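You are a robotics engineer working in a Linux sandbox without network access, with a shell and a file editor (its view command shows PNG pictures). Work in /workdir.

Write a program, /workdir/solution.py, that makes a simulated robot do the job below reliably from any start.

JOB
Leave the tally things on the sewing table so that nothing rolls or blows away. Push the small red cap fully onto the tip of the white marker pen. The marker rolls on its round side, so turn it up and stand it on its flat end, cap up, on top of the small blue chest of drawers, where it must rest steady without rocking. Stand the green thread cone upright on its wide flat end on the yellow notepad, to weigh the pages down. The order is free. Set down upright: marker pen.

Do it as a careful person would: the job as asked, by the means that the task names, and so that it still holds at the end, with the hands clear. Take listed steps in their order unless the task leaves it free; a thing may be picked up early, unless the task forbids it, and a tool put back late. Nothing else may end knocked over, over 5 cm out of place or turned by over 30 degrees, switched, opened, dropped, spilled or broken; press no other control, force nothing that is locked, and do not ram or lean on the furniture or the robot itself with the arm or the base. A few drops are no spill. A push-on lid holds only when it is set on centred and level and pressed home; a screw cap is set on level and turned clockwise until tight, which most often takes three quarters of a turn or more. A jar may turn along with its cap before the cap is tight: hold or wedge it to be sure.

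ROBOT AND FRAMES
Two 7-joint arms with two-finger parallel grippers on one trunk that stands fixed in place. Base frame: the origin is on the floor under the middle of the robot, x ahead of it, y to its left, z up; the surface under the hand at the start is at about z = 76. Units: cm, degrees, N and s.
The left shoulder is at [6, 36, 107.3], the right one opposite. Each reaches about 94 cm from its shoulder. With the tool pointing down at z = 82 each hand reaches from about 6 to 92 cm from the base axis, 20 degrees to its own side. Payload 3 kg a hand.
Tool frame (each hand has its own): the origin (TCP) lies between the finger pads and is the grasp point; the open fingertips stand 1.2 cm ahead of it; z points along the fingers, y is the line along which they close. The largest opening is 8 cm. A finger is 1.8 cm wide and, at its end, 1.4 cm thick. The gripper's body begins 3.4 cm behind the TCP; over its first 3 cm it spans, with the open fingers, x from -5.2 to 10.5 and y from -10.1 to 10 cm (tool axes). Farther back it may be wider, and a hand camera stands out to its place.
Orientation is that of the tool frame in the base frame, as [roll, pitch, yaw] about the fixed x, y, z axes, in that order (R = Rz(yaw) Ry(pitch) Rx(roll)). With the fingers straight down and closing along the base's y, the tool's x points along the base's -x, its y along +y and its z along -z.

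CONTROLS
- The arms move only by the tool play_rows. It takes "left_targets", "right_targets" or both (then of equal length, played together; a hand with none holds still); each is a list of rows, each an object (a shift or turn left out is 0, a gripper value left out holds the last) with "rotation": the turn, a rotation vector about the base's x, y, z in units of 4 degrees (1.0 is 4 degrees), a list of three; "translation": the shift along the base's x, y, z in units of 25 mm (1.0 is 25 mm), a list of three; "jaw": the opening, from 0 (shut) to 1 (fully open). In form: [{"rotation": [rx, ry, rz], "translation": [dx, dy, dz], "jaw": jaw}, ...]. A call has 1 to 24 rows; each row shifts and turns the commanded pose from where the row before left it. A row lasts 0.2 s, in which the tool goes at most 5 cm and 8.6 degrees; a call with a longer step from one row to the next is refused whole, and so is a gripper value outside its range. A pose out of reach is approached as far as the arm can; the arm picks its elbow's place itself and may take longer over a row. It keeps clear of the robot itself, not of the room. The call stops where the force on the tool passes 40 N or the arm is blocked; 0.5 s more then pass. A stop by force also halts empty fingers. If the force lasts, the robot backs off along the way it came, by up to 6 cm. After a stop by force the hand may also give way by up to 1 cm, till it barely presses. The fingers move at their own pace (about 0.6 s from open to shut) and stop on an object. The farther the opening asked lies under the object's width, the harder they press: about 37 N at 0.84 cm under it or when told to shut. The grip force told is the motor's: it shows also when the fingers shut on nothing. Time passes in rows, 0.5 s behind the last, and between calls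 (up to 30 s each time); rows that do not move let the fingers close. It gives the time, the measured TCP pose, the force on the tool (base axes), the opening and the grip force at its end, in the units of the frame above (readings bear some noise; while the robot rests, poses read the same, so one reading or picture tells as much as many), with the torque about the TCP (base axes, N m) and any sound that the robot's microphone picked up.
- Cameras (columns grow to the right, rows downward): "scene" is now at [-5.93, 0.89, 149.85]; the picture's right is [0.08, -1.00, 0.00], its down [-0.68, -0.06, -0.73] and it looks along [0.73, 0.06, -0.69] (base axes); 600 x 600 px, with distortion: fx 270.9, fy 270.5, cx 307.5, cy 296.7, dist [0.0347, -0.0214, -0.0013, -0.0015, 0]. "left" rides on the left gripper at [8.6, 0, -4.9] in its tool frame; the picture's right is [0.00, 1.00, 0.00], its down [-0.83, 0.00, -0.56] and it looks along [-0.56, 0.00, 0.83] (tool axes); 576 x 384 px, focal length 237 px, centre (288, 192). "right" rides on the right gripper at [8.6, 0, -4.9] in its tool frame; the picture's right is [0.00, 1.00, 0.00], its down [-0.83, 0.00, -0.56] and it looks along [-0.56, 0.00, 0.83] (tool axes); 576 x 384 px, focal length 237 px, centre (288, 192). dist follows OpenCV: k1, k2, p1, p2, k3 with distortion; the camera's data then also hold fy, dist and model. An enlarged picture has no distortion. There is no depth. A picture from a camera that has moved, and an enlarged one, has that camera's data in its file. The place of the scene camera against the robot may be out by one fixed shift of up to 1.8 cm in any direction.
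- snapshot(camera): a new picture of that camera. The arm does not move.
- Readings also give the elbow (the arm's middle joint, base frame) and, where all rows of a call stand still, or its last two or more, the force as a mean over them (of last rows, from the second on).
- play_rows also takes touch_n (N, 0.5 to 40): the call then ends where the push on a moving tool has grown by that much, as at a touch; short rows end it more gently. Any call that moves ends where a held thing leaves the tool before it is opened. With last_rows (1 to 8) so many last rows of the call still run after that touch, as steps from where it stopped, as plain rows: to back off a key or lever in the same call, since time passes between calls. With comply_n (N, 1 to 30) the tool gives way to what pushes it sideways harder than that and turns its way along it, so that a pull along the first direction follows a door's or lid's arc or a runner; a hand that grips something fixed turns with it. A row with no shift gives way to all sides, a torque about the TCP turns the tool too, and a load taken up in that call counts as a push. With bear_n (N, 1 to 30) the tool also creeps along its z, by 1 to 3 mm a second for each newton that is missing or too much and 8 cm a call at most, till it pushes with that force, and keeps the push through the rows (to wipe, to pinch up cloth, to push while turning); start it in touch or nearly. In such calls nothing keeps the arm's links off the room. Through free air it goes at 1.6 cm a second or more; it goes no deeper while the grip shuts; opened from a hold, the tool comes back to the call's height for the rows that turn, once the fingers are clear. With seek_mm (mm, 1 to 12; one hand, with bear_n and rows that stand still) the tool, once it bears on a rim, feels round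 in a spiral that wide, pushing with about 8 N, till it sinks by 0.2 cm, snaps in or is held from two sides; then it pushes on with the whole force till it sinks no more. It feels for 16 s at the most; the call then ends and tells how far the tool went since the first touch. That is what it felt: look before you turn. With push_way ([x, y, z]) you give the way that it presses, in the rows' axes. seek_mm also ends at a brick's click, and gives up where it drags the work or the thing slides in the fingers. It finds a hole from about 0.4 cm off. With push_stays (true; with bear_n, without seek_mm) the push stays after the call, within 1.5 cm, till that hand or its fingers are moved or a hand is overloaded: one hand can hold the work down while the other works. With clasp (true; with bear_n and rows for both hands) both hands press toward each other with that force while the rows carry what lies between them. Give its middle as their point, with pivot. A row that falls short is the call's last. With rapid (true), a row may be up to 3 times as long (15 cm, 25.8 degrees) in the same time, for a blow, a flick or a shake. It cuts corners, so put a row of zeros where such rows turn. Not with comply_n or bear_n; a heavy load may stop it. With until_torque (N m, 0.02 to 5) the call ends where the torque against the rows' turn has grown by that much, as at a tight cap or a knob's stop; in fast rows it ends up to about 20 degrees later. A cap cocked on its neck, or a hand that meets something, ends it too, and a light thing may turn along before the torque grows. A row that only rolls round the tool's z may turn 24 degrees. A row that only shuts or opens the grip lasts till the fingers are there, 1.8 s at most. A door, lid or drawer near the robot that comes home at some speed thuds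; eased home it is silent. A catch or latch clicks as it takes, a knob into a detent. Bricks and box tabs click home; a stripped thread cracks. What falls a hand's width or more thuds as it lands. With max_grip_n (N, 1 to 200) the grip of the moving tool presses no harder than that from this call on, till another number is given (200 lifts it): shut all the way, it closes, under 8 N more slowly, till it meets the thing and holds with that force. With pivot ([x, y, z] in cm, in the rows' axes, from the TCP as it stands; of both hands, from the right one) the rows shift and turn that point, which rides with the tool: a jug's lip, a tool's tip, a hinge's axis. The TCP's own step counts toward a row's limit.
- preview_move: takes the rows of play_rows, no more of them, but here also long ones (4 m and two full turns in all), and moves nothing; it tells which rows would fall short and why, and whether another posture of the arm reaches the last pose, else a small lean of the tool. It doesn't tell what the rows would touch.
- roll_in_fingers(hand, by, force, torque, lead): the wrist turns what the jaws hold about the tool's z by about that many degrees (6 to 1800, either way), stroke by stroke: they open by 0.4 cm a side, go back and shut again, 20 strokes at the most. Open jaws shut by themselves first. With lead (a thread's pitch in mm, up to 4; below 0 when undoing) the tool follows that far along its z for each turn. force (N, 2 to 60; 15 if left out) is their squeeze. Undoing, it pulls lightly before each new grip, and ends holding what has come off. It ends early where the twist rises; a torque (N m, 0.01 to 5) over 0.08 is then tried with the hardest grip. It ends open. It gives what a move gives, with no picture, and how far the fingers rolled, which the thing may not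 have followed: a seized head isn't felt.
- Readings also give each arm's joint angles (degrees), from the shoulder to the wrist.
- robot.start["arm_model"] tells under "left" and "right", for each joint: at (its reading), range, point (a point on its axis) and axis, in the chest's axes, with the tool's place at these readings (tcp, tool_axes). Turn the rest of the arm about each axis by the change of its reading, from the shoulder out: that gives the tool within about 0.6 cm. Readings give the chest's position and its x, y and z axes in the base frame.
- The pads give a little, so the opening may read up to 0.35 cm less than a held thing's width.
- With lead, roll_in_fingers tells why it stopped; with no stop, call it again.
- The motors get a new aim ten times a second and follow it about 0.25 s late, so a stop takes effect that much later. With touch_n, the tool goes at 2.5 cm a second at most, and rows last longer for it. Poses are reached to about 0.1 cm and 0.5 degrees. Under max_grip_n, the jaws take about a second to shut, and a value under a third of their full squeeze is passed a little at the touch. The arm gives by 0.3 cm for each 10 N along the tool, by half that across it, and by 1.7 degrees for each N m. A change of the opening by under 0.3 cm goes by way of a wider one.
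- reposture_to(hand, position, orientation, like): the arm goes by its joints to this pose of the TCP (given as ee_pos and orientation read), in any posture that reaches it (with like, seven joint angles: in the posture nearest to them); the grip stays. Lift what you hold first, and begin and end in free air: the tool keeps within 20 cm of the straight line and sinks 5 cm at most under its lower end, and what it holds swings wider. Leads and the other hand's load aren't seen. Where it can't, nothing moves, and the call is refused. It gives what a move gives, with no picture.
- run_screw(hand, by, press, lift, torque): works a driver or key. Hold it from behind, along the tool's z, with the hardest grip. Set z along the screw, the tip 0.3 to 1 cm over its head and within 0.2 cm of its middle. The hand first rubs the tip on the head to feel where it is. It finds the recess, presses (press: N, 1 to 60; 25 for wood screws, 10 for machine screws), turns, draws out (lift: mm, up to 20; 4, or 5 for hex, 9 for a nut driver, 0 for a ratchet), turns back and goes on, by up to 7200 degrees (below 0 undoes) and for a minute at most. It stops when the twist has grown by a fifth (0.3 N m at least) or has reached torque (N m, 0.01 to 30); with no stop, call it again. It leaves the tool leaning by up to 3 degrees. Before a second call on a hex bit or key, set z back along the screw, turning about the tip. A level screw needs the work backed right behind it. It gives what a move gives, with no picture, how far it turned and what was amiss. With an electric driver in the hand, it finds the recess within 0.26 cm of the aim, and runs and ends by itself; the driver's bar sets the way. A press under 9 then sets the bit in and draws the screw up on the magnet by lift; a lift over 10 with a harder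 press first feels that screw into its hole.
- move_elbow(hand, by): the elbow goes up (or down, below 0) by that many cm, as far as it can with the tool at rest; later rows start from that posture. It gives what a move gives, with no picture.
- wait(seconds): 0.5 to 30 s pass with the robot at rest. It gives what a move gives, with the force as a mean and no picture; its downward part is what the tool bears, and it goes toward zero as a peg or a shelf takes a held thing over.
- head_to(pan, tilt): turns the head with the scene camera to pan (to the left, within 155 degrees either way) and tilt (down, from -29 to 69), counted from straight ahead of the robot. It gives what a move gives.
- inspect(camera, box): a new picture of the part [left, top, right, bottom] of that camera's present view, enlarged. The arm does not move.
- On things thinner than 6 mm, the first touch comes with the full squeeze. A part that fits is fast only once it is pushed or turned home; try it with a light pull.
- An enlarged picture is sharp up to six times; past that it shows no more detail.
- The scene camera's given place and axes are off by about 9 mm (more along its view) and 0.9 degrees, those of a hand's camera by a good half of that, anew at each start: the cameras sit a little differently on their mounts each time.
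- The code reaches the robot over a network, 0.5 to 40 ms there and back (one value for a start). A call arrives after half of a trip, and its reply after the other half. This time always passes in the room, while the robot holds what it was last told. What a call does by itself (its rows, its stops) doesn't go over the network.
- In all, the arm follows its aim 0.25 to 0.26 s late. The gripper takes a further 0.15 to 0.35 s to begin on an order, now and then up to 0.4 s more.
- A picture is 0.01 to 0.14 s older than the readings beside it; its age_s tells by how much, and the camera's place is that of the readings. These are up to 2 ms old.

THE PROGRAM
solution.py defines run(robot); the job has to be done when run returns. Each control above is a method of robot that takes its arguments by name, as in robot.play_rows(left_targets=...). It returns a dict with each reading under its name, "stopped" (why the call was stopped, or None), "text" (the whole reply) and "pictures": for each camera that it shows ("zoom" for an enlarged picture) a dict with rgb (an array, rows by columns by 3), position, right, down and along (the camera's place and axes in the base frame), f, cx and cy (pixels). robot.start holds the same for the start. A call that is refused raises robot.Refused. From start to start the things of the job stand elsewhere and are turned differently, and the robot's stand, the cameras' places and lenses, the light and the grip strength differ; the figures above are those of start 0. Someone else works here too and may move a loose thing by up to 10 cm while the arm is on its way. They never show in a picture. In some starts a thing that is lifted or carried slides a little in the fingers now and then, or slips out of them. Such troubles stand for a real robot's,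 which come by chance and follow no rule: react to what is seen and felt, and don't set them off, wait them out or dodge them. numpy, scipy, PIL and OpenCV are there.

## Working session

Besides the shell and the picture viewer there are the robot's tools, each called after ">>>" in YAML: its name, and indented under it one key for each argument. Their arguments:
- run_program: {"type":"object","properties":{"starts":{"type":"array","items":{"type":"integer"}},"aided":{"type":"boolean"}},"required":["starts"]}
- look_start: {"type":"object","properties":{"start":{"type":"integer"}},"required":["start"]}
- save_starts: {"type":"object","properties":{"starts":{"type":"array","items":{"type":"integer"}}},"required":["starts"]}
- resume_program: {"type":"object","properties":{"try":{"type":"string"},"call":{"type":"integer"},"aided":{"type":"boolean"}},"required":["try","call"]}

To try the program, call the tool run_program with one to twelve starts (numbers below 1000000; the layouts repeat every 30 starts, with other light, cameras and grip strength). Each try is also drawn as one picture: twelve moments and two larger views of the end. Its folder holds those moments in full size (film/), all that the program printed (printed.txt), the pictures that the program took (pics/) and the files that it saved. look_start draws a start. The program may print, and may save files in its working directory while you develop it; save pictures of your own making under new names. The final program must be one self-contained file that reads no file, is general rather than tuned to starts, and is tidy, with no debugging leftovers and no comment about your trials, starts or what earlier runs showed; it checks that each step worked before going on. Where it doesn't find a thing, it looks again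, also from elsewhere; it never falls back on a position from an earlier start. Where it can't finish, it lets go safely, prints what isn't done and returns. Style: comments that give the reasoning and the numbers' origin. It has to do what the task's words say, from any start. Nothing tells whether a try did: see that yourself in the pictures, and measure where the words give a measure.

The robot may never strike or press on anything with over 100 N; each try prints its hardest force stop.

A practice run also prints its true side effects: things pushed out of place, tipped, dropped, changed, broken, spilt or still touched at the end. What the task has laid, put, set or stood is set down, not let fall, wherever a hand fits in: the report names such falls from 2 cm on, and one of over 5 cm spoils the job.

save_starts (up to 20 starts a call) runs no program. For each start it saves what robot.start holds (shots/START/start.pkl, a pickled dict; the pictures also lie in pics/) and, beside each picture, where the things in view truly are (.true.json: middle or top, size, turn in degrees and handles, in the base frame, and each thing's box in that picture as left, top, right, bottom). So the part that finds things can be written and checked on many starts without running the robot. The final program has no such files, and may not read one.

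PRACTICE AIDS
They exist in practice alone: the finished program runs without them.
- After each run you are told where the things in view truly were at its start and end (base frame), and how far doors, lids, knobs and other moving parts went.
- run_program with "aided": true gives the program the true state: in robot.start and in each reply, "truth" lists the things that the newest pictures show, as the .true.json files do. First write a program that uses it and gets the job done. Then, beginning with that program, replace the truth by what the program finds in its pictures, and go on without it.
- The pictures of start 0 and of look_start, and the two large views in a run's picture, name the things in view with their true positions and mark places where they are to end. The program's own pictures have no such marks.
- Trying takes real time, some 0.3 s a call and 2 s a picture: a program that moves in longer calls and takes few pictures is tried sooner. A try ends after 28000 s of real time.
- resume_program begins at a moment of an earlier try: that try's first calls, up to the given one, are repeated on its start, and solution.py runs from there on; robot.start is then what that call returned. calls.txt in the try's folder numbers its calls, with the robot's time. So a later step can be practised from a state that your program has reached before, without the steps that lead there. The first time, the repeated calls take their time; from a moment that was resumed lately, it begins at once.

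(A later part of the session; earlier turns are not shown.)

View /workdir/runs/036_start1005/film.png

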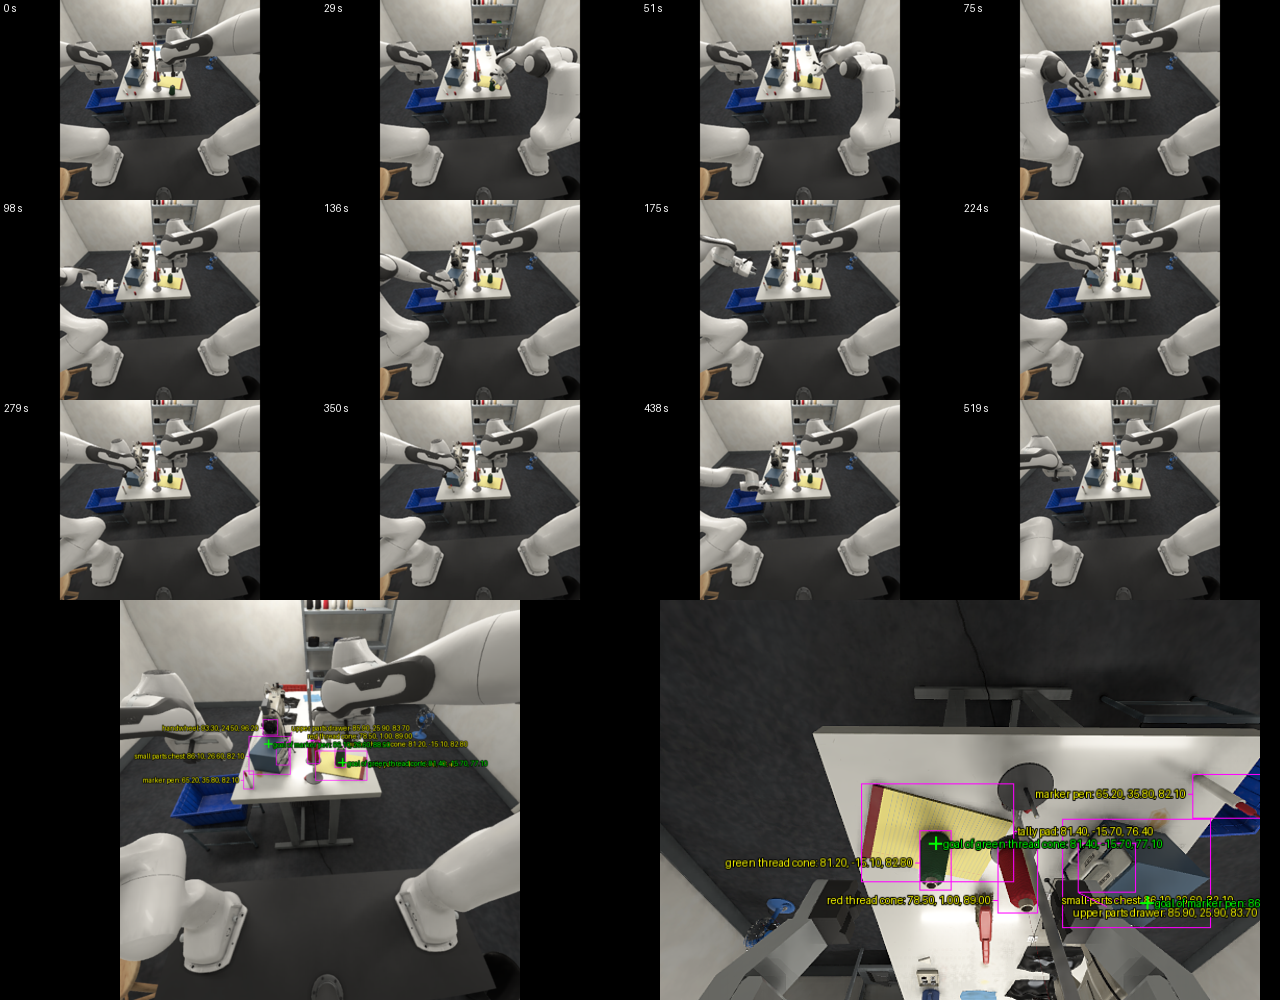

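View /workdir/runs/036_start1004/film.png

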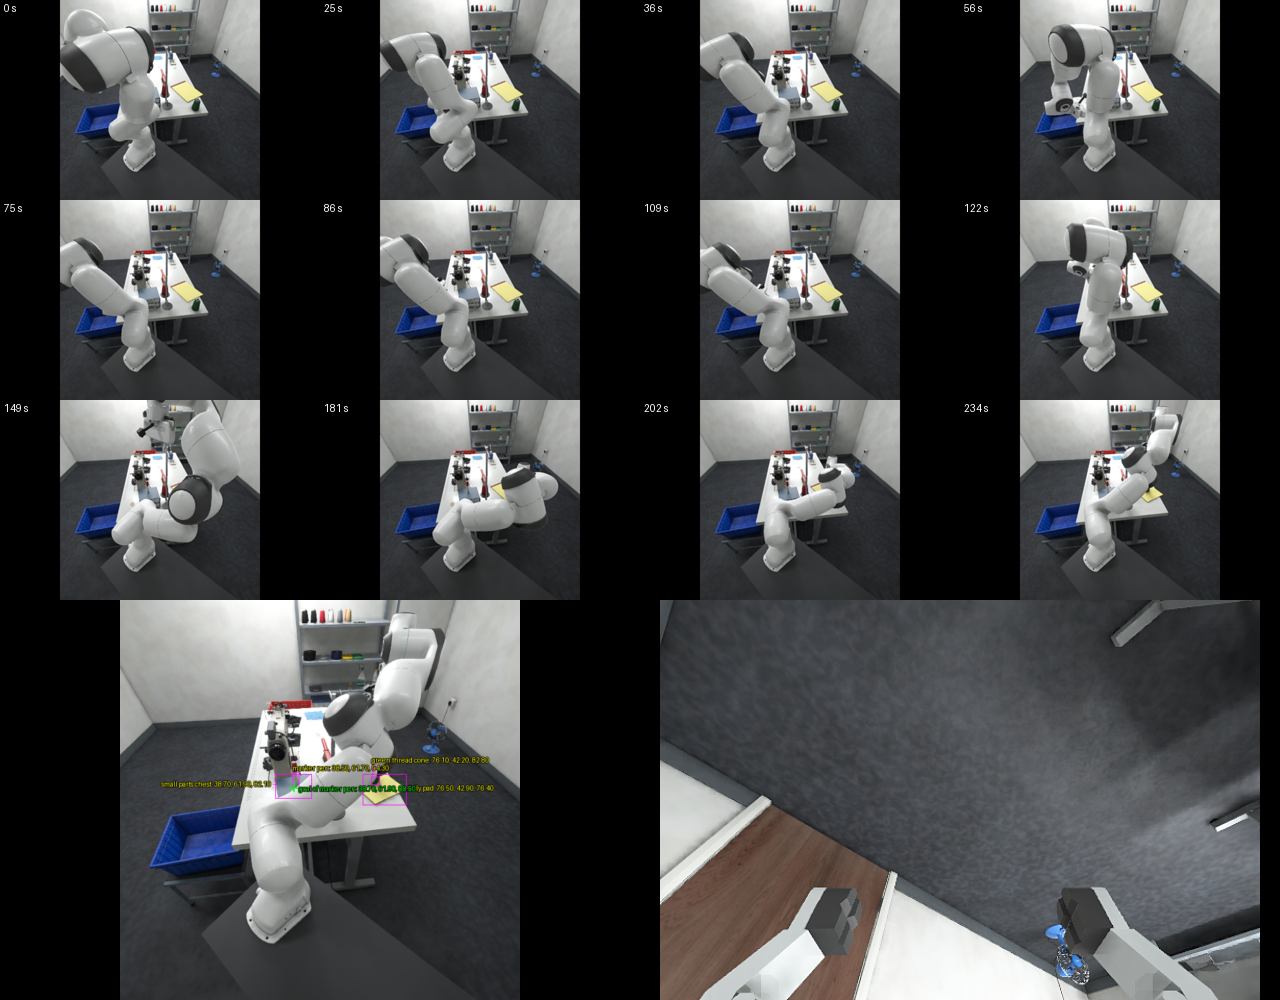

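View /workdir/runs/036_start1000/film.png

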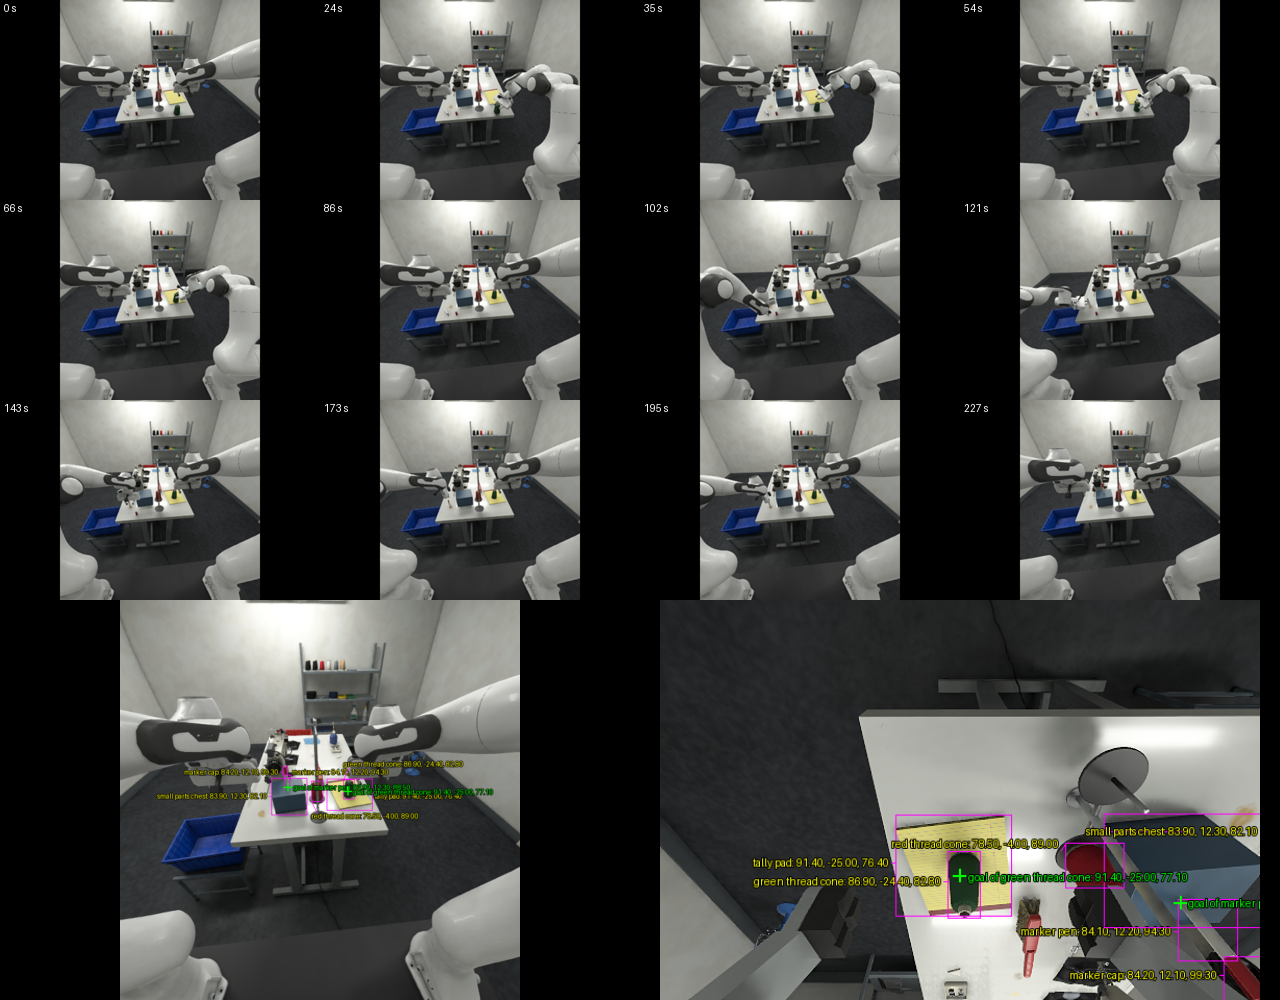

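```bash
cd /workdir && cat runs/036_start1005/calls.txt | cut -c1-150 | sed -n 1,140p; ls runs/036_start1005/pics | grep png | tr '\n' ' '
```

```text
1 3.2 s inspect
2 4.1 s inspect
3 10.7 s play_rows
4 10.7 s snapshot
5 11.6 s inspect
6 14.8 s play_rows
7 14.8 s inspect
8 18.3 s play_rows
9 18.3 s inspect
10 21.2 s play_rows
11 23.4 s play_rows
12 24.1 s play_rows
13 24.8 s play_rows
14 25.6 s play_rows
15 26.2 s play_rows
16 26.3 s inspect
17 27.9 s play_rows
18 28.6 s play_rows
19 29.3 s play_rows
20 29.4 s inspect
21 31.0 s play_rows
22 31.7 s play_rows
23 32.4 s play_rows
24 33.1 s play_rows
25 33.8 s play_rows
26 34.5 s play_rows
27 35.3 s play_rows
28 36.0 s play_rows
29 36.7 s play_rows
30 37.4 s play_rows
31 38.1 s play_rows
32 38.8 s play_rows
33 39.5 s play_rows
34 39.5 s inspect
35 40.2 s snapshot
36 41.3 s play_rows
37 42.2 s play_rows
38 44.7 s play_rows
39 46.7 s play_rows
40 48.0 s play_rows
41 49.5 s play_rows
42 51.4 s play_rows
43 51.4 s snapshot
44 52.0 s inspect
45 57.1 s play_rows
46 57.1 s snapshot
47 63.9 s play_rows
48 63.9 s snapshot
49 64.4 s inspect
50 69.3 s play_rows
51 69.3 s inspect
52 72.8 s play_rows
53 72.8 s inspect
54 75.3 s play_rows
55 76.8 s play_rows
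56 77.9 s play_rows
57 77.9 s inspect
58 79.5 s play_rows
59 80.7 s play_rows
60 81.8 s play_rows
61 82.9 s play_rows
62 84.0 s play_rows
63 85.2 s play_rows
64 86.5 s play_rows
65 87.2 s play_rows
66 87.2 s inspect
67 87.4 s snapshot
68 88.6 s play_rows
69 92.1 s play_rows
70 93.6 s play_rows
71 94.9 s play_rows
72 96.8 s play_rows
73 96.8 s snapshot
74 97.8 s inspect
75 109.0 s play_rows
76 109.7 s play_rows
77 109.7 s snapshot
78 110.6 s inspect
79 120.1 s play_rows
80 120.1 s snapshot
81 120.6 s inspect
82 128.3 s play_rows
83 128.3 s inspect
84 132.7 s play_rows
85 132.7 s inspect
86 135.7 s play_rows
87 137.3 s play_rows
88 138.5 s play_rows
89 138.5 s inspect
90 140.7 s play_rows
91 141.8 s play_rows
92 141.8 s inspect
93 143.5 s play_rows
94 144.6 s play_rows
95 145.9 s play_rows
96 148.6 s play_rows
97 148.6 s snapshot
98 149.4 s inspect
99 150.2 s inspect
100 154.0 s play_rows
101 154.0 s snapshot
102 155.2 s inspect
103 156.0 s inspect
104 158.6 s play_rows
105 158.6 s snapshot
106 159.8 s inspect
107 160.7 s inspect
108 164.0 s play_rows
109 164.0 s snapshot
110 165.6 s inspect
111 166.5 s inspect
112 175.2 s play_rows
113 178.0 s play_rows
114 178.0 s snapshot
115 178.6 s inspect
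116 181.8 s play_rows
117 181.8 s inspect
118 185.3 s play_rows
119 185.3 s inspect
120 187.5 s play_rows
121 189.4 s play_rows
122 190.5 s play_rows
123 190.5 s inspect
124 192.2 s play_rows
125 193.3 s play_rows
126 194.4 s play_rows
127 194.4 s inspect
128 194.6 s snapshot
129 196.0 s play_rows
130 199.4 s play_rows
131 200.9 s play_rows
132 202.4 s play_rows
133 204.5 s play_rows
134 204.5 s snapshot
135 205.3 s inspect
136 212.0 s play_rows
137 214.6 s play_rows
138 214.6 s snapshot
139 216.1 s inspect
140 219.3 s play_rows
000_left.png 000_right.png 000_scene.png 001_zoom.png 002_zoom.png 005_right.png 006_zoom.png 008_zoom.png 011_zoom.png 019_zoom.png 024_zoom.png 040_zoom.png 041_right.png 051_right.png 052_zoom.png 055_right.png 058_left.png 059_zoom.png 062_zoom.png 064_zoom.png 069_zoom.png 080_zoom.png 081_left.png 088_left.png 089_zoom.png 094_left.png 095_zoom.png 098_left.png 099_zoom.png 102_zoom.png 104_zoom.png 109_zoom.png 112_zoom.png 118_left.png 119_zoom.png 120_zoom.png 123_left.png 124_zoom.png 125_zoom.png 127_left.png 128_zoom.png 129_zoom.png 132_left.png 133_zoom.png 134_zoom.png 138_left.png 139_zoom.png 141_zoom.png 144_zoom.png 148_zoom.png 152_zoom.png 153_left.png 160_left.png 161_zoom.png 165_left.png 166_zoom.png 168_left.png 169_zoom.png 172_left.png 173_zoom.png 175_left.png 176_zoom.png 179_zoom.png 181_zoom.png 186_zoom.png 189_zoom.png 191_zoom.png 192_left.png 199_left.png 200_zoom.png 202_left.png 203_zoom.png 205_left.png 206_zoom.png 207_zoom.png 210_left.png 211_zoom.png 212_zoom.png 214_left.png 215_zoom.png 217_zoom.png 220_zoom.png 224_zoom.png 228_zoom.png 229_left.png 236_left.png 237_zoom.png 239_left.png 240_zoom.png 241_zoom.png 244_left.png 246_left.png 247_zoom.png 248_zoom.png 249_zoom.png 251_left.png 252_zoom.png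 254_left.png 255_zoom.png 258_left.png 259_zoom.png 261_zoom.png 263_zoom.png 268_zoom.png 272_zoom.png 273_left.png 279_left.png 280_zoom.png 283_left.png 284_zoom.png 285_zoom.png 287_left.png 288_zoom.png 289_zoom.png 291_left.png 292_zoom.png 293_zoom.png 296_left.png 297_zoom.png 299_zoom.png 301_zoom.png 305_zoom.png 309_zoom.png 310_left.png 317_left.png 318_zoom.png 321_left.png 322_zoom.png 324_left.png 325_zoom.png 326_zoom.png 329_left.png 330_zoom.png 331_zoom.png 333_left.png 334_zoom.png 336_zoom.png 338_zoom.png 343_zoom.png 347_zoom.png 348_left.png 354_left.png 355_zoom.png 357_left.png 358_zoom.png 360_zoom.png 362_left.png 
```

```bash
cd /workdir && ls runs/036_start1004/pics | grep png | tr '\n' ' '; echo; ls runs/036_start1004/film; cat > mont.py <<'EOF'
import sys, cv2, numpy as np
out=sys.argv[1]; fs=sys.argv[2:]
ims=[]
for f in fs:
    im=cv2.imread(f)
    s=400/max(im.shape[:2]); im=cv2.resize(im,None,fx=s,fy=s,interpolation=cv2.INTER_AREA)
    c=np.zeros((400,400,3),np.uint8); c[:im.shape[0],:im.shape[1]]=im
    cv2.putText(c,f.split('/')[-1],(5,390),0,0.5,(0,255,255),1)
    ims.append(c)
while len(ims)%4: ims.append(np.zeros((400,400,3),np.uint8))
cv2.imwrite(out,np.vstack([np.hstack(ims[i:i+4]) for i in range(0,len(ims),4)]))
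EOF
P=runs/036_start1005/pics; python3 mont.py /tmp/m1005.png $P/099_zoom.png $P/102_zoom.png $P/104_zoom.png $P/109_zoom.png $P/112_zoom.png $P/118_left.png $P/119_zoom.png $P/123_left.png $P/127_left.png $P/132_left.png $P/133_zoom.png $P/134_zoom.png
```

```text
000_left.png 000_right.png 000_scene.png 001_zoom.png 002_zoom.png 003_zoom.png 005_zoom.png 006_zoom.png 009_left.png 010_zoom.png 012_zoom.png 015_zoom.png 020_zoom.png 022_zoom.png 024_zoom.png 031_zoom.png 032_left.png 039_left.png 040_zoom.png 044_left.png 045_zoom.png 048_left.png 049_zoom.png 052_zoom.png 054_zoom.png 059_zoom.png 069_zoom.png 072_left.png 073_zoom.png 085_zoom.png 095_zoom.png 096_left.png 104_left.png 105_zoom.png 108_left.png 113_left.png 114_zoom.png 117_left.png 118_zoom.png 120_zoom.png 122_zoom.png 130_zoom.png 153_zoom.png 154_left.png 163_left.png 164_zoom.png 
00_0s.png
01_25s.png
02_36s.png
03_56s.png
04_75s.png
05_86s.png
06_109s.png
07_122s.png
08_149s.png
09_181s.png
10_202s.png
11_234s.png
```

View /tmp/m1005.png

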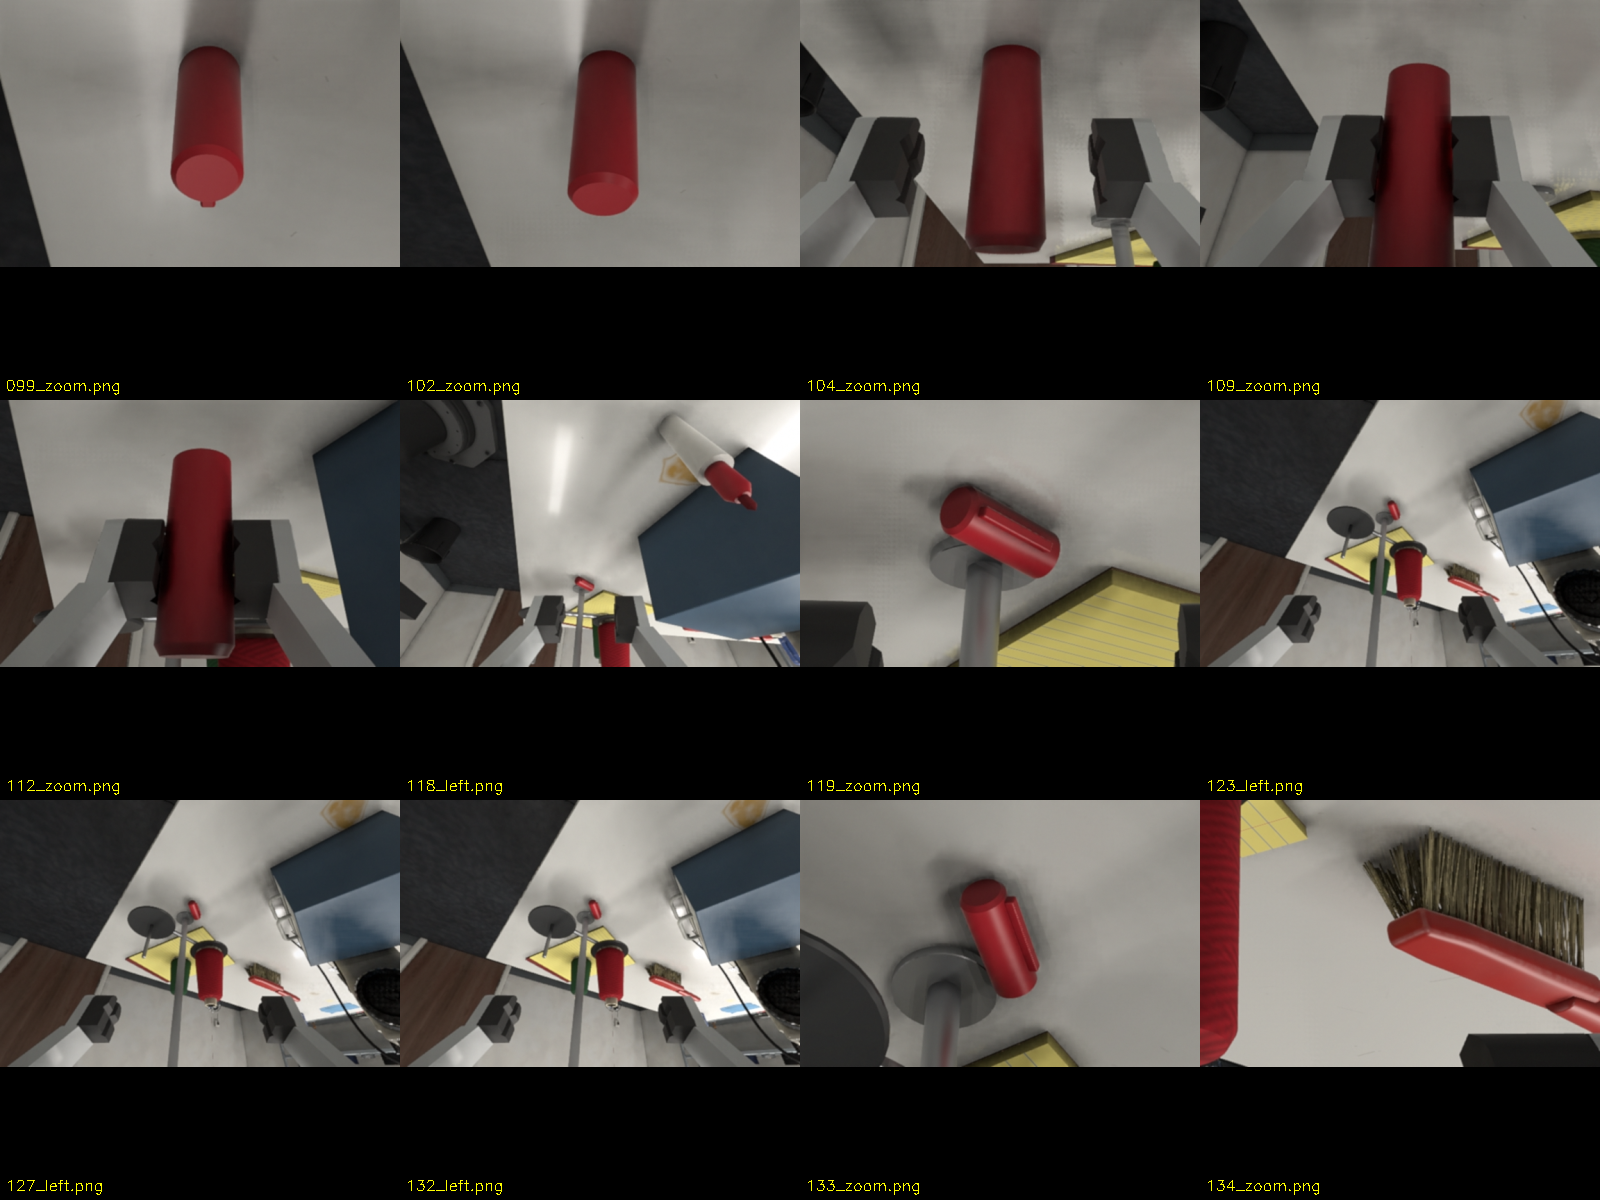

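```bash
cd /workdir && cat src/a_head.py
```

```text
"""Stand the green cone on the notepad, cap the marker and stand it on the chest of drawers.

The marker is first stood on the table, so that one hand can put the cap on from above and
press it home against the table. It is then lifted by its cap on to the chest.

Each round of work begins with a look and does whatever is still missing. A thing that was
moved or has slipped is therefore simply found and taken again.

Units are cm, degrees and N. A pose is a 4x4 matrix; a tool pose that the arm is sent to is a
"stance" [x, y, z, heading, roll, tilt]. Shapes were measured in enlarged hand-camera pictures.
"""
from collections import Counter
from contextlib import suppress
from dataclasses import dataclass
from itertools import product

import cv2
import numpy as np
from scipy.ndimage import map_coordinates
from scipy.optimize import minimize
from scipy.spatial.distance import cdist
from scipy.spatial.transform import Rotation

HANDS = ("left", "right")
UP = np.array([0.0, 0.0, 1.0])
TABLE_Z = 76.0
TABLE_HALF_WIDTH = 40.0
WORK_DEPTH = 62.0           # the loose things are sought this far in from the table's front edge


class Trouble(Exception):
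    """A step did not work; the message says what was seen or felt."""


class Slid(Trouble):
    """The grip went slack or the opening changed while a thing was carried."""


class Blocked(Trouble):
    """There is no free way to where a hand has to go."""


class Awkward(Trouble):
    """No grip is free with which a thing could be brought to its place."""

    def __init__(self, shape):
        super().__init__(f"no hand can take the {shape.name} where it has to go")
        self.shape = shape


class Missing(Trouble):
    """A search of the whole table did not find a thing."""


# ---------------------------------------------------------------------------------- geometry

def pose(at=(0, 0, 0), axes="Z", *angles):
    """The pose at a point, turned about its own axes in the order given."""
    matrix = np.eye(4)
    matrix[:3, 3] = at
    for axis, angle in zip(axes, np.radians(angles)):
        i, j = {"X": (1, 2), "Y": (2, 0), "Z": (0, 1)}[axis]
        turn = np.eye(4)
        turn[i, i] = turn[j, j] = np.cos(angle)
        turn[j, i], turn[i, j] = np.sin(angle), -np.sin(angle)
        matrix = matrix @ turn
    return matrix


def moved(matrix, points):
    return np.asarray(points, float) @ matrix[:3, :3].T + matrix[:3, 3]


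def local(matrix, points):
    return (np.asarray(points, float) - matrix[:3, 3]) @ matrix[:3, :3]


def heading_of(vector):
    return np.degrees(np.arctan2(vector[1], vector[0]))


def wrapped(angle, period=360):
    """The same angle, within half a period of zero."""
    return (angle + period / 2) % period - period / 2


def lathe(*profile):
    """Corner points of a convex round body from its (height, radius) profile."""
    angle = np.linspace(0, 2 * np.pi, 24, endpoint=False)
    return np.vstack([np.c_[r * np.cos(angle), r * np.sin(angle), np.full(24, z)] for z, r in profile])


def block(xs, ys, zs):
    return np.array([(x, y, z) for x in xs for y in ys for z in zs], float)


def surroundings(points, matrix, margin):
    """Points of a thing, moved to its pose and spread by a margin to all sides."""
    return (moved(matrix, points)[:, None] + block(*[(-margin, margin)] * 3)).reshape(-1, 3)


@dataclass(frozen=True)
class Prism:
    """An obstacle: a rectangle with rounded corners, drawn out along z. Covers box and cylinder."""
    centre: tuple
    half: tuple
    radius: float = 0.0

    def distance(self, points):
        beyond = np.abs(points - self.centre) - self.half
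        flat = np.hypot(*np.moveaxis(np.maximum(beyond[..., :2], 0), -1, 0))
        flat += np.minimum(beyond[..., :2].max(-1), 0) - self.radius
        high = beyond[..., 2]
        return np.hypot(np.maximum(flat, 0), np.maximum(high, 0)) + np.minimum(np.maximum(flat, high), 0)

    def corners(self):
        if self.radius:
            return lathe((-self.half[2], self.radius), (self.half[2], self.radius)) + self.centre
        return block(*[(-half, half) for half in self.half]) + self.centre


def post(x, y, low, high, radius):
    return Prism((x, y, (low + high) / 2), (0, 0, (high - low) / 2), radius)


def crate(xs, ys, zs):
    limits = np.array([xs, ys, zs], float)
    return Prism(tuple(limits.mean(1)), tuple(np.diff(limits)[:, 0] / 2))


# ------------------------------------------------------------------------------------ things

@dataclass(frozen=True, eq=False)
class Shape:
    """A kind of thing. Its origin is the middle of the face it stands on, z runs up its axis."""
    name: str
    colour: str
    coloured: list          # convex parts that show this colour
    plain: list             # its other convex parts
    prisms: list
    height: float
    lying: tuple = None     # on its side: height of the origin, and lean of the axis from upright
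    spins: tuple = (0,)     # turns about its axis from which a fit is begun
    pale: tuple = ()        # flat faces that are grey, or that glare may turn white

    @property
    def middle(self):
        """The point of the axis in the middle of the coloured parts."""
        heights = self.coloured[0][:, 2]
        return UP * (heights.min() + heights.max()) / 2

    def parts(self, matrix):
        """Corner points of all its convex parts, at a pose."""
        return [moved(matrix, part) for part in self.coloured + self.plain]

    def pale_faces(self, matrix, eye):
        """Corner points of the pale faces that are turned to a camera, at a pose."""
        return [moved(matrix, face) for face in self.pale
                if (local(matrix, eye) - face.mean(0)) @ (face.mean(0) - self.middle) > 0]


RADIUS = 0.9                # of both barrel and cap
BARREL_TOP = 8.75           # the cap's mouth comes to rest here when it is home
NECK_TOP = 11.25            # a cap that misses the neck stands on it at this height
CAP_HEIGHT = 4.7
BARREL = lathe((0, RADIUS), (BARREL_TOP, RADIUS))
CAP_TOP = lathe((CAP_HEIGHT, 0.74))
CAP_PARTS = [lathe((0, RADIUS), (4.48, RADIUS), (CAP_HEIGHT, 0.74)),
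             block((0.85, 1.25), (-0.17, 0.17), (0.8, 4.33))]       # the clip marks the cap's x

PEN = Shape("marker pen", "red",
            [lathe((BARREL_TOP, 0.55), (10.8, 0.55), (11.3, 0.3)), lathe((11.3, 0.18), (11.9, 0.18), (12.2, 0.02))],
            [BARREL], [post(0, 0, 0, 12.2, RADIUS)], 12.2, (RADIUS, 90))
CAP = Shape("cap", "red", CAP_PARTS, [], [post(0, 0, 0, CAP_HEIGHT, 1.1)], CAP_HEIGHT,
            (RADIUS, 90), (60, 180, 300), (CAP_TOP,))
CAPPED = Shape("capped marker", "red", [part + UP * BARREL_TOP for part in CAP_PARTS], [BARREL],
               [post(0, 0, 0, 13.45, 1.1)], BARREL_TOP + CAP_HEIGHT, (RADIUS, 90), (60, 180, 300),
               (CAP_TOP + UP * BARREL_TOP,))
CONE = Shape("green cone", "green", [lathe((0.5, 3.4), (10.3, 2.44), (10.7, 1.3))], [lathe((10.7, 1.2), (12, 1.2))],
             [post(0, 0, 0, top, radius) for top, radius in ((5, 3.4), (8, 2.9), (10.5, 2.5), (12, 1.2))],
             12.0, (3.42, 95.5))
PAD = Shape("notepad", "yellow", [block((-10.5, 10.5), (-13.7, 13.7), (0.4, 0.8))], [],
            [crate((-10.5, 10.5), (-13.7, 13.7), (0, 0.8))], 0.8, None, (0, 45, 90, 135))
# The grey drawer fronts and their handles may be at either end.
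CHEST = Shape("chest of drawers", "slate", [block((-8, 8), (-9, 9), (0, 12.2))], [],
              [crate((-8, 8), (-9, 9), (0, 12.2)), crate((-10.8, 10.8), (-4, 4), (0, 8.6))], 12.2, None,
              (0, 30, 60, 90, 120, 150), tuple(block((x,), (-9, 9), (0, 12.2)) for x in (8, -8)))

# The fixed fittings, from the middle of the table's front edge (x inward, y to the left).
FITTINGS = [post(14.5, -4, 0, 53, 1.0),                             # pole of the thread stand
            crate((4, 26), (-5, -3), (49.5, 51.5)),                 # its cross arm
            post(7.5, -4, 0, 7.2, 5.0), post(7.5, -4, 0, 14.2, 0.6),   # empty plate and spindle
            post(21.5, -4, 0, 7.2, 5.0), post(21.5, -4, 0, 19.2, 3.4),  # plate with the red cone
            crate((35, 90), (13, 27), (0, 25)), crate((40, 52), (15, 24), (0, 31)),  # sewing machine
            crate((47, 68), (-7, 0), (0, 7))]                       # brush
# Other red things, with 1.3 cm to spare for an error in their place: on the table the red cone and
# the brush's handle, and on the notepad the binding strip, which may be at either end.
RED_FITTINGS = [post(21.5, -4, 6, 19, 4.6), crate((45.5, 69.5), (-8.5, 1.5), (3, 8))]
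BINDING = [block((-11.8, 11.8), (13 * end, 17.3 * end), (0, 1)) for end in (1, -1)]
```

```bash
cd /workdir && cat src/c_move.py
```

```text
# ------------------------------------------------------------------------------------ moving

def tool_pose(stance):
    """At heading 0 and tilt 0 the fingers point down and the camera is on the robot's side.

    A positive tilt raises the camera. The heading is not wrapped: it follows the last joint.
    """
    return pose(stance[:3], "ZXY", stance[3], stance[4], stance[5] + 180)


def tool_turns(stances):
    angles = stances[..., 3:].reshape(-1, 3) + (0, 0, 180)
    return Rotation.from_euler("ZXY", angles, degrees=True).as_matrix().reshape(stances.shape[:-1] + (3, 3))


def stance_of(matrix, near):
    heading, roll, tilt = Rotation.from_matrix(matrix[:3, :3] * (-1, 1, -1)).as_euler("ZXY", degrees=True)
    return np.r_[matrix[:3, 3], near + wrapped(heading - near), roll, tilt]


def shifted(stances, shift):
    return stances + np.concatenate([shift, np.zeros_like(shift)], -1)


def drawn_back(stances, distance):
    return shifted(stances, -distance * tool_turns(stances)[..., 2])


def upright(hold, foot, heading):
    """The stance at which a thing, at the pose hold in the tool, stands upright on the point foot."""
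    x, y, z = hold[:3, 2] * (-1, 1, -1)
    stance = np.array([0, 0, 0, heading, np.degrees(np.arcsin(y)), np.degrees(np.arctan2(-x, z))])
    return shifted(stance, foot - moved(tool_pose(stance), hold[:3, 3]))


def subdivide(paths, cm, degrees):
    """Paths (..., waypoint, 6) in steps no longer than given, without their first points."""
    pieces = []
    for start, end in zip(np.moveaxis(paths, -2, 0)[:-1], np.moveaxis(paths, -2, 0)[1:]):
        change = end - start
        longest = max(np.linalg.norm(change[..., :3], axis=-1).max() / cm,
                      np.linalg.norm(change[..., 3:], axis=-1).max() / degrees)
        count = int(np.ceil(longest - 1e-6))
        pieces += [start + change * (i + 1) / count for i in range(count)]
    return np.stack(pieces or [paths[..., -1, :]], -2)


# Balls (x, y, z, radius) that fill out the hand in the tool frame, as the other hand's camera shows it.
HAND_BALLS = np.array(
    [(0, y, -5.9, 2.5) for y in np.linspace(-7.8, 7.8, 9)]                  # the slim, wide body
    + [(x, y, -4.7, 1.3) for x in (-0.9, 0.9) for y in (-8.9, 8.9)]
    + [(-3.7, 0, -6, 2.0), (-3.7, 0, -7.5, 2.0)]                            # a block on its back
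    + [(9.2, 0, -6, 2.0), (6.8, 0, -7.5, 1.2), (4.5, 0, -8.5, 1.2)]         # the camera on its stalk
    + [(0, y, -8.5, 3.0) for y in np.linspace(-7.4, 7.4, 6)]
    + [(0, y, -13, 3.4) for y in (-6.6, 6.6)]                               # knob and cable
    + [(0, 0, z, 5.3) for z in (-14, -18, -22, -26)])                       # the wrist
FINGER_BALLS = np.array([(0, 0.7, 0.3, 1.0), (0, 0.9, -1.2, 1.1), (0, 1.5, -2.8, 1.5)])
# Balls on the forearm: how far back from the wrist, how far toward its side plate, radius.
FOREARM_BALLS = np.array([(0, 0, 6), (0, 8, 5), (6, 8, 4.5), (12, 7.5, 4.5), (19, 4, 5.5), (26, 0, 6.3),
                          (32, 0, 6.5), (39, 0, 7.5)])


class Chain:
    """One arm's joints, worked out for many postures at once."""

    def __init__(self, model, chest, plate_side):
        self.points, self.axes = moved(chest, model["point"]), np.array(model["axis"]) @ chest[:3, :3].T
        self.tcp, self.tool = moved(chest, model["tcp"]), chest[:3, :3] @ np.array(model["tool_axes"]).T
        self.at, self.limits, self.plate_side = np.array(model["at"]), np.array(model["range"]), plate_side

    def forward(self, joints):
        """The tool's place and axes, and a point and the axis of each joint."""
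        turn, shift, points, axes = np.eye(3)[None], np.zeros((len(joints), 3)), [], []
        for point, axis, angle in zip(self.points, self.axes, np.radians(joints - self.at).T[..., None, None]):
            cross = np.cross(np.eye(3), axis)
            points.append(turn @ point + shift)
            turn = turn @ (np.eye(3) + np.sin(angle) * cross + (1 - np.cos(angle)) * cross @ cross)
            axes.append(turn @ axis)
            shift = points[-1] - turn @ point
        return turn @ self.tcp + shift, turn @ self.tool, np.stack(points, 1), np.stack(axes, 1)

    def forearm(self, points, axes):
        back = axes[:, 4] * np.sign(((points[:, 3] - points[:, 4]) * axes[:, 4]).sum(1, keepdims=True))
        return (points[:, None, 4] + back[:, None] * FOREARM_BALLS[:, :1]
                + self.plate_side * axes[:, None, 5] * FOREARM_BALLS[:, 1:2])

    def follow(self, joints, steps):
        """Joint angles, miss in cm and forearm balls at each step of paths (path, step, 6).

        Like the robot, this takes the least joint motion that does each step.
        """
        angles, misses, forearms = [], [], []
        for place, turn in zip(np.moveaxis(steps[..., :3], 1, 0), np.moveaxis(tool_turns(steps), 1, 0)):
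            for last in (False, False, False, True):
                tcp, tool, points, axes = self.forward(joints)
                # 30 cm of shift weigh as much as a radian of turn.
                error = np.c_[(place - tcp) / 30, np.cross(tool, turn, axis=1).sum(2) / 2]
                if not last:
                    rates = np.concatenate([np.cross(axes, tcp[:, None] - points) / 30, axes], 2)
                    pull = np.linalg.solve(rates.transpose(0, 2, 1) @ rates + 1e-3 * np.eye(6), error[..., None])
                    joints = joints + np.degrees(rates @ pull)[..., 0]
            angles.append(joints)
            misses.append(30 * np.linalg.norm(error, axis=1))
            forearms.append(self.forearm(points, axes))
        return np.stack(angles, 1), np.stack(misses, 1), np.stack(forearms, 1)


class Link:
    """The robot, with its latest readings."""

    def __init__(self, robot):
        self.robot, self.readings = robot, dict(robot.start)

    def call(self, name, **arguments):
        try:
            reply = getattr(self.robot, name)(**arguments)
        except self.robot.Refused as refusal:
            raise Trouble(f"the robot refused {name}: {refusal}") from None
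        self.readings.update(reply)
        return reply


class Arm:
    """One arm with its gripper and camera."""

    LEAST_ROOM = 0.4        # cm; things are placed to about 0.3 cm
    LEAST_MARGIN = 5.0      # degrees; at a joint's limit the robot swings its elbow far out

    def __init__(self, name, link):
        self.name, self.link = name, link
        start = link.readings
        chest = np.eye(4)
        chest[:3] = np.c_[np.transpose(start["chest axes"]), start["chest position"]]
        self.chain = Chain(start["arm_model"][name], chest, -1 if name == "left" else 1)
        self.home = self.aim = stance_of(self.pose, 0)
        self.gains = white_gains(start["pictures"][name])
        self.mount = calibrate_mount(start["pictures"][name], self.opening)
        self.load = self.hold = None    # the shape that is held, and its pose in the tool frame
        self.scene = self.other = None

    def reading(self, key):
        return np.array(self.link.readings[f"{self.name}_{key}"], float)

    @property
    def pose(self):
        return pose(self.reading("ee_pos"), "ZYX", *self.reading("orientation")[::-1])

    @property
    def stance(self):
        return stance_of(self.pose, self.aim[3])

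    @property
    def opening(self):
        return float(self.reading("opening"))

    @property
    def barely_holds(self):
        """Whether the load has slid so far that only its last 1.5 cm are between the fingers."""
        return -self.hold[:3, 3] @ self.hold[:3, 2] > self.load.height - 0.3

    # Pictures

    def view_of(self, picture):
        tool = self.pose
        parts = [HAND_FRONT] + [finger for part in FINGER_PARTS for finger in finger_points(part, self.opening)]
        return View(picture, tool @ self.mount, self.gains, [moved(tool, part) for part in parts],
                    self.load and {self.load: tool @ self.hold})

    def snapshot(self):
        return self.link.call("snapshot", camera=self.name)["pictures"][self.name]

    def close_up(self, points):
        """An enlarged picture that takes in these points."""
        lens = self.link.robot.start["pictures"][self.name]
        size = np.array(lens["rgb"].shape[1::-1])
        seen = local(self.pose @ self.mount, points)
        pixels = np.clip(seen[:, :2] / np.maximum(seen[:, 2:], 1) * lens["f"] + (lens["cx"], lens["cy"]), 0, size)
        # A box of the picture's own proportions; past six times an enlargement shows no more.
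        box = np.floor(size * np.clip((np.ptp(pixels, axis=0) / size).max(), 1 / 6, 1))
        corner = np.clip(np.round((pixels.min(0) + pixels.max(0) - box) / 2), 0, size - box)
        reply = self.link.call("inspect", camera=self.name, box=[int(edge) for edge in (*corner, *(corner + box))])
        return reply["pictures"]["zoom"]

    # Planning

    def balls(self):
        """Middles and radii of the balls that fill out this arm as it stands."""
        _, _, points, axes = self.chain.forward(self.reading("joint angles")[None])
        return (np.vstack([moved(self.pose, HAND_BALLS[:, :3]), self.chain.forearm(points, axes)[0]]),
                np.r_[HAND_BALLS[:, 3], FOREARM_BALLS[:, 2]])

    def room(self, centres, radii, obstacles, floor):
        """The least gap between balls (..., ball, 3) and the obstacles, the floor and the other arm."""
        gaps = centres[..., 2] - floor
        for matrix, prisms in obstacles:
            inside = local(matrix, centres)
            for prism in prisms:
                gaps = np.minimum(gaps, prism.distance(inside))
        # The robot keeps its arms a few cm apart, and would leave the path to do so.
        others, other_radii = self.other.balls()
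        apart = cdist(centres.reshape(-1, 3), others) - other_radii - 4
        return (np.minimum(gaps, apart.min(1).reshape(gaps.shape)) - radii).min(-1)

    def cost(self, paths, joints, opening, obstacles, load=None, floor=None, ends_only=False):
        """What speaks against each path (path, waypoint, 6), and the joint angles at its end.

        The cost is infinite where a path is out of reach or blocked. load is a held (shape, hold).
        With a floor given the hand is at work there, and only the fingers may come down to it.
        ends_only is for looking ahead, where the way between two stances is chosen later.
        """
        steps = subdivide(paths, *((8, 18) if ends_only else (2, 8)))
        checked = slice(-1, None) if ends_only else slice(None)
        tips = np.vstack(finger_points(FINGER_BALLS[:, :3], opening))
        tip_radii = np.tile(FINGER_BALLS[:, 3], 2)
        if load:
            shape, hold = load
            radius = shape.prisms[0].radius
            axis = np.outer(np.linspace(radius, shape.height - radius, 7), UP)
            tips, tip_radii = np.vstack([tips, moved(hold, axis)]), np.r_[tip_radii, np.full(7, radius)]
        turns, places = np.swapaxes(tool_turns(steps[:, checked]), -1, -2), steps[:, checked, None, :3]
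        room = np.minimum(self.room(HAND_BALLS[:, :3] @ turns + places, HAND_BALLS[:, 3], obstacles, floor or TABLE_Z),
                          self.room(tips @ turns + places, tip_radii, obstacles, 0 if floor else TABLE_Z))
        costs, joints = np.full(len(paths), np.inf), np.broadcast_to(joints, (len(paths), 7)).copy()
        free = np.flatnonzero(room.min(1) > self.LEAST_ROOM)
        if len(free):
            angles, misses, forearms = self.chain.follow(joints[free], steps[free])
            room = np.minimum(room[free], self.room(forearms[:, checked], FOREARM_BALLS[:, 2], obstacles, TABLE_Z))
            margin = np.minimum(angles - self.chain.limits[:, 0], self.chain.limits[:, 1] - angles).min(2)
            # The arm loses a way to move when it is stretched (elbow under 27 degrees) or the wrist is straight.
            margin = np.minimum(margin, angles[..., 3] - 27)
            straight = np.exp(-(angles[..., 5] / 10) ** 2)
            crowding = 30 * np.exp(-np.abs(room) / 1.2) + (30 * np.exp(-np.abs(margin) / 8) + 6 * straight)[:, checked]
            swing = np.abs(np.diff(angles, axis=1, prepend=joints[free, None])).max(2).sum(1)
            allowed = (room.min(1) > self.LEAST_ROOM) & (margin.min(1) > self.LEAST_MARGIN) & (misses.max(1) < 0.5)
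            costs[free] = np.where(allowed, crowding.max(1) + crowding.mean(1) + swing / 40, np.inf)
            joints[free] = angles[:, -1]
        return costs, joints

    def route(self, goal, opening):
        """The best way to a stance: straight, or up, across (perhaps nearer the robot) and down."""
        start, (inward, leftward) = self.aim, self.scene.table[:3, :2].T
        paths = [np.linspace(start, goal, 5)]
        for rise in (0, 4, 9, 15, 23):
            up, down = start.copy(), goal.copy()
            up[2] = down[2] = max(start[2], goal[2]) + rise
            for nearer, turned in product((0, 12, 24), (0.5, 0, 1)):
                between = shifted((up + down) / 2, -nearer * inward)
                between[3:] = up[3:] + turned * (down - up)[3:]
                paths.append([start, up, between, down, goal])
        if self.load and goal[2] > start[2] + 6:    # a load may also stay low until it is well over the table
            for share, x, y in product((0.3, 0.6), (0, 4, 8), (0, -4, 4)):
                low = shifted(start + share * (goal - start), x * inward + y * leftward)
                high = low.copy()
                low[2], high[2] = start[2], goal[2]
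                paths.append([start, low, high, (high + goal) / 2, goal])
        paths, load = np.array(paths), self.load and (self.load, self.hold)
        legs = np.linalg.norm(np.diff(paths[..., :3], axis=1), axis=2)
        costs = legs.sum(1) / 12
        if load:    # a thing that slips out bounces about a third as far as it fell, and should stay on the table
            points = np.linspace(paths[:, :-1, :3], paths[:, 1:, :3], 7)
            scatter = np.maximum(points[..., 2] - TABLE_Z, 1) / 3
            risk = np.exp(-np.maximum(self.scene.from_edge(points), 0) / scatter) + scatter / 30
            costs += 2 * (risk.mean(0) * legs).sum(1)
        # The short ways are tried first, as one of them mostly does.
        for batch in np.array_split(np.argsort(costs), [4, 16]):
            against = self.cost(paths[batch], self.reading("joint angles"), opening, self.scene.obstacles(), load)[0]
            if np.isfinite(against).any():
                return paths[batch[np.argmin(against + costs[batch])]][1:]
        return None

    # Moving

    def play(self, stances, opening=None, cm=3.0, degrees=7.0, give=0.15, **options):
        """Go through stances on straight lines; returns why the robot stopped early, or None.

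        A load counts as having slid when the opening changes by more than give.
        """
        steps = subdivide(np.vstack([self.aim, stances]), cm, degrees)
        turns = Rotation.from_matrix(tool_turns(np.vstack([self.aim, steps])))
        # Rows count shifts in 2.5 cm and turns in 4 degrees, and the jaw in its full 8 cm.
        rows = [{"translation": (shift / 2.5).tolist(), "rotation": (turn / 4).tolist()} for shift, turn in
                zip(np.diff(steps[:, :3], axis=0, prepend=self.aim[None, :3]),
                    (turns[1:] * turns[:-1].inv()).as_rotvec(degrees=True))]
        if opening is not None:
            rows[0]["jaw"] = opening / 8
        # A load that slides down drags over the table, so it is felt for after every 4.5 cm.
        # The cone would be caught by its top and pulled over on so long a way.
        count = int(np.clip((1.5 if self.load is CONE else 4.5) / cm, 1, 24)) if self.load else 24
        for first in range(0, len(rows), count):
            before = self.opening
            reply = self.link.call("play_rows", **{self.name + "_targets": rows[first:first + count]}, **options)
            self.aim = steps[:first + count][-1]
            off = self.stance - self.aim
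            # The robot counts on from its aim, but from where it is after a stop or a miss.
            if reply["stopped"] or np.linalg.norm(off[:3]) > 0.3 or np.linalg.norm(off[3:]) > 1.2:
                self.aim = self.stance
            if self.load and (abs(self.opening - before) > give or self.reading("grip_force") < 5):
                raise Slid(f"the {self.load.name} slid in the fingers")
            if reply["stopped"]:
                return reply["stopped"]
            if np.linalg.norm(off[:3]) > 1.5 or np.linalg.norm(off[3:]) > 5:
                raise Trouble(f"the {self.name} hand fell short by {np.linalg.norm(off[:3]):.1f} cm")
        return None

    def go(self, stances, opening=None, **options):
        """Like play, for a move on which nothing should be met."""
        stopped = self.play(stances, opening, **options)
        if stopped:
            raise Trouble(f"the {self.name} hand was stopped: {stopped}")

    def travel(self, goals, opening=None, **options):
        """Go to the first of the goals to which there is a free way, and return its index."""
        for rise in (0, 4, 4):      # a hand that is hemmed in may get free by going straight up
            if rise:
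                self.go([shifted(self.aim, UP * rise)], cm=0.5)
            for index, goal in enumerate(goals):
                path = self.route(goal, max(self.opening, opening or 0))
                if path is not None:
                    self.go(path, opening, cm=1.5 if self.load else 3.0, **options)
                    return index
        raise Blocked(f"there is no free way for the {self.name} hand")

    def grip(self, opening, **options):
        """Open or shut the fingers; the further rows give them time to get there."""
        self.link.call("play_rows", **{self.name + "_targets": [{"jaw": opening / 8}, {}, {}]}, **options)
```

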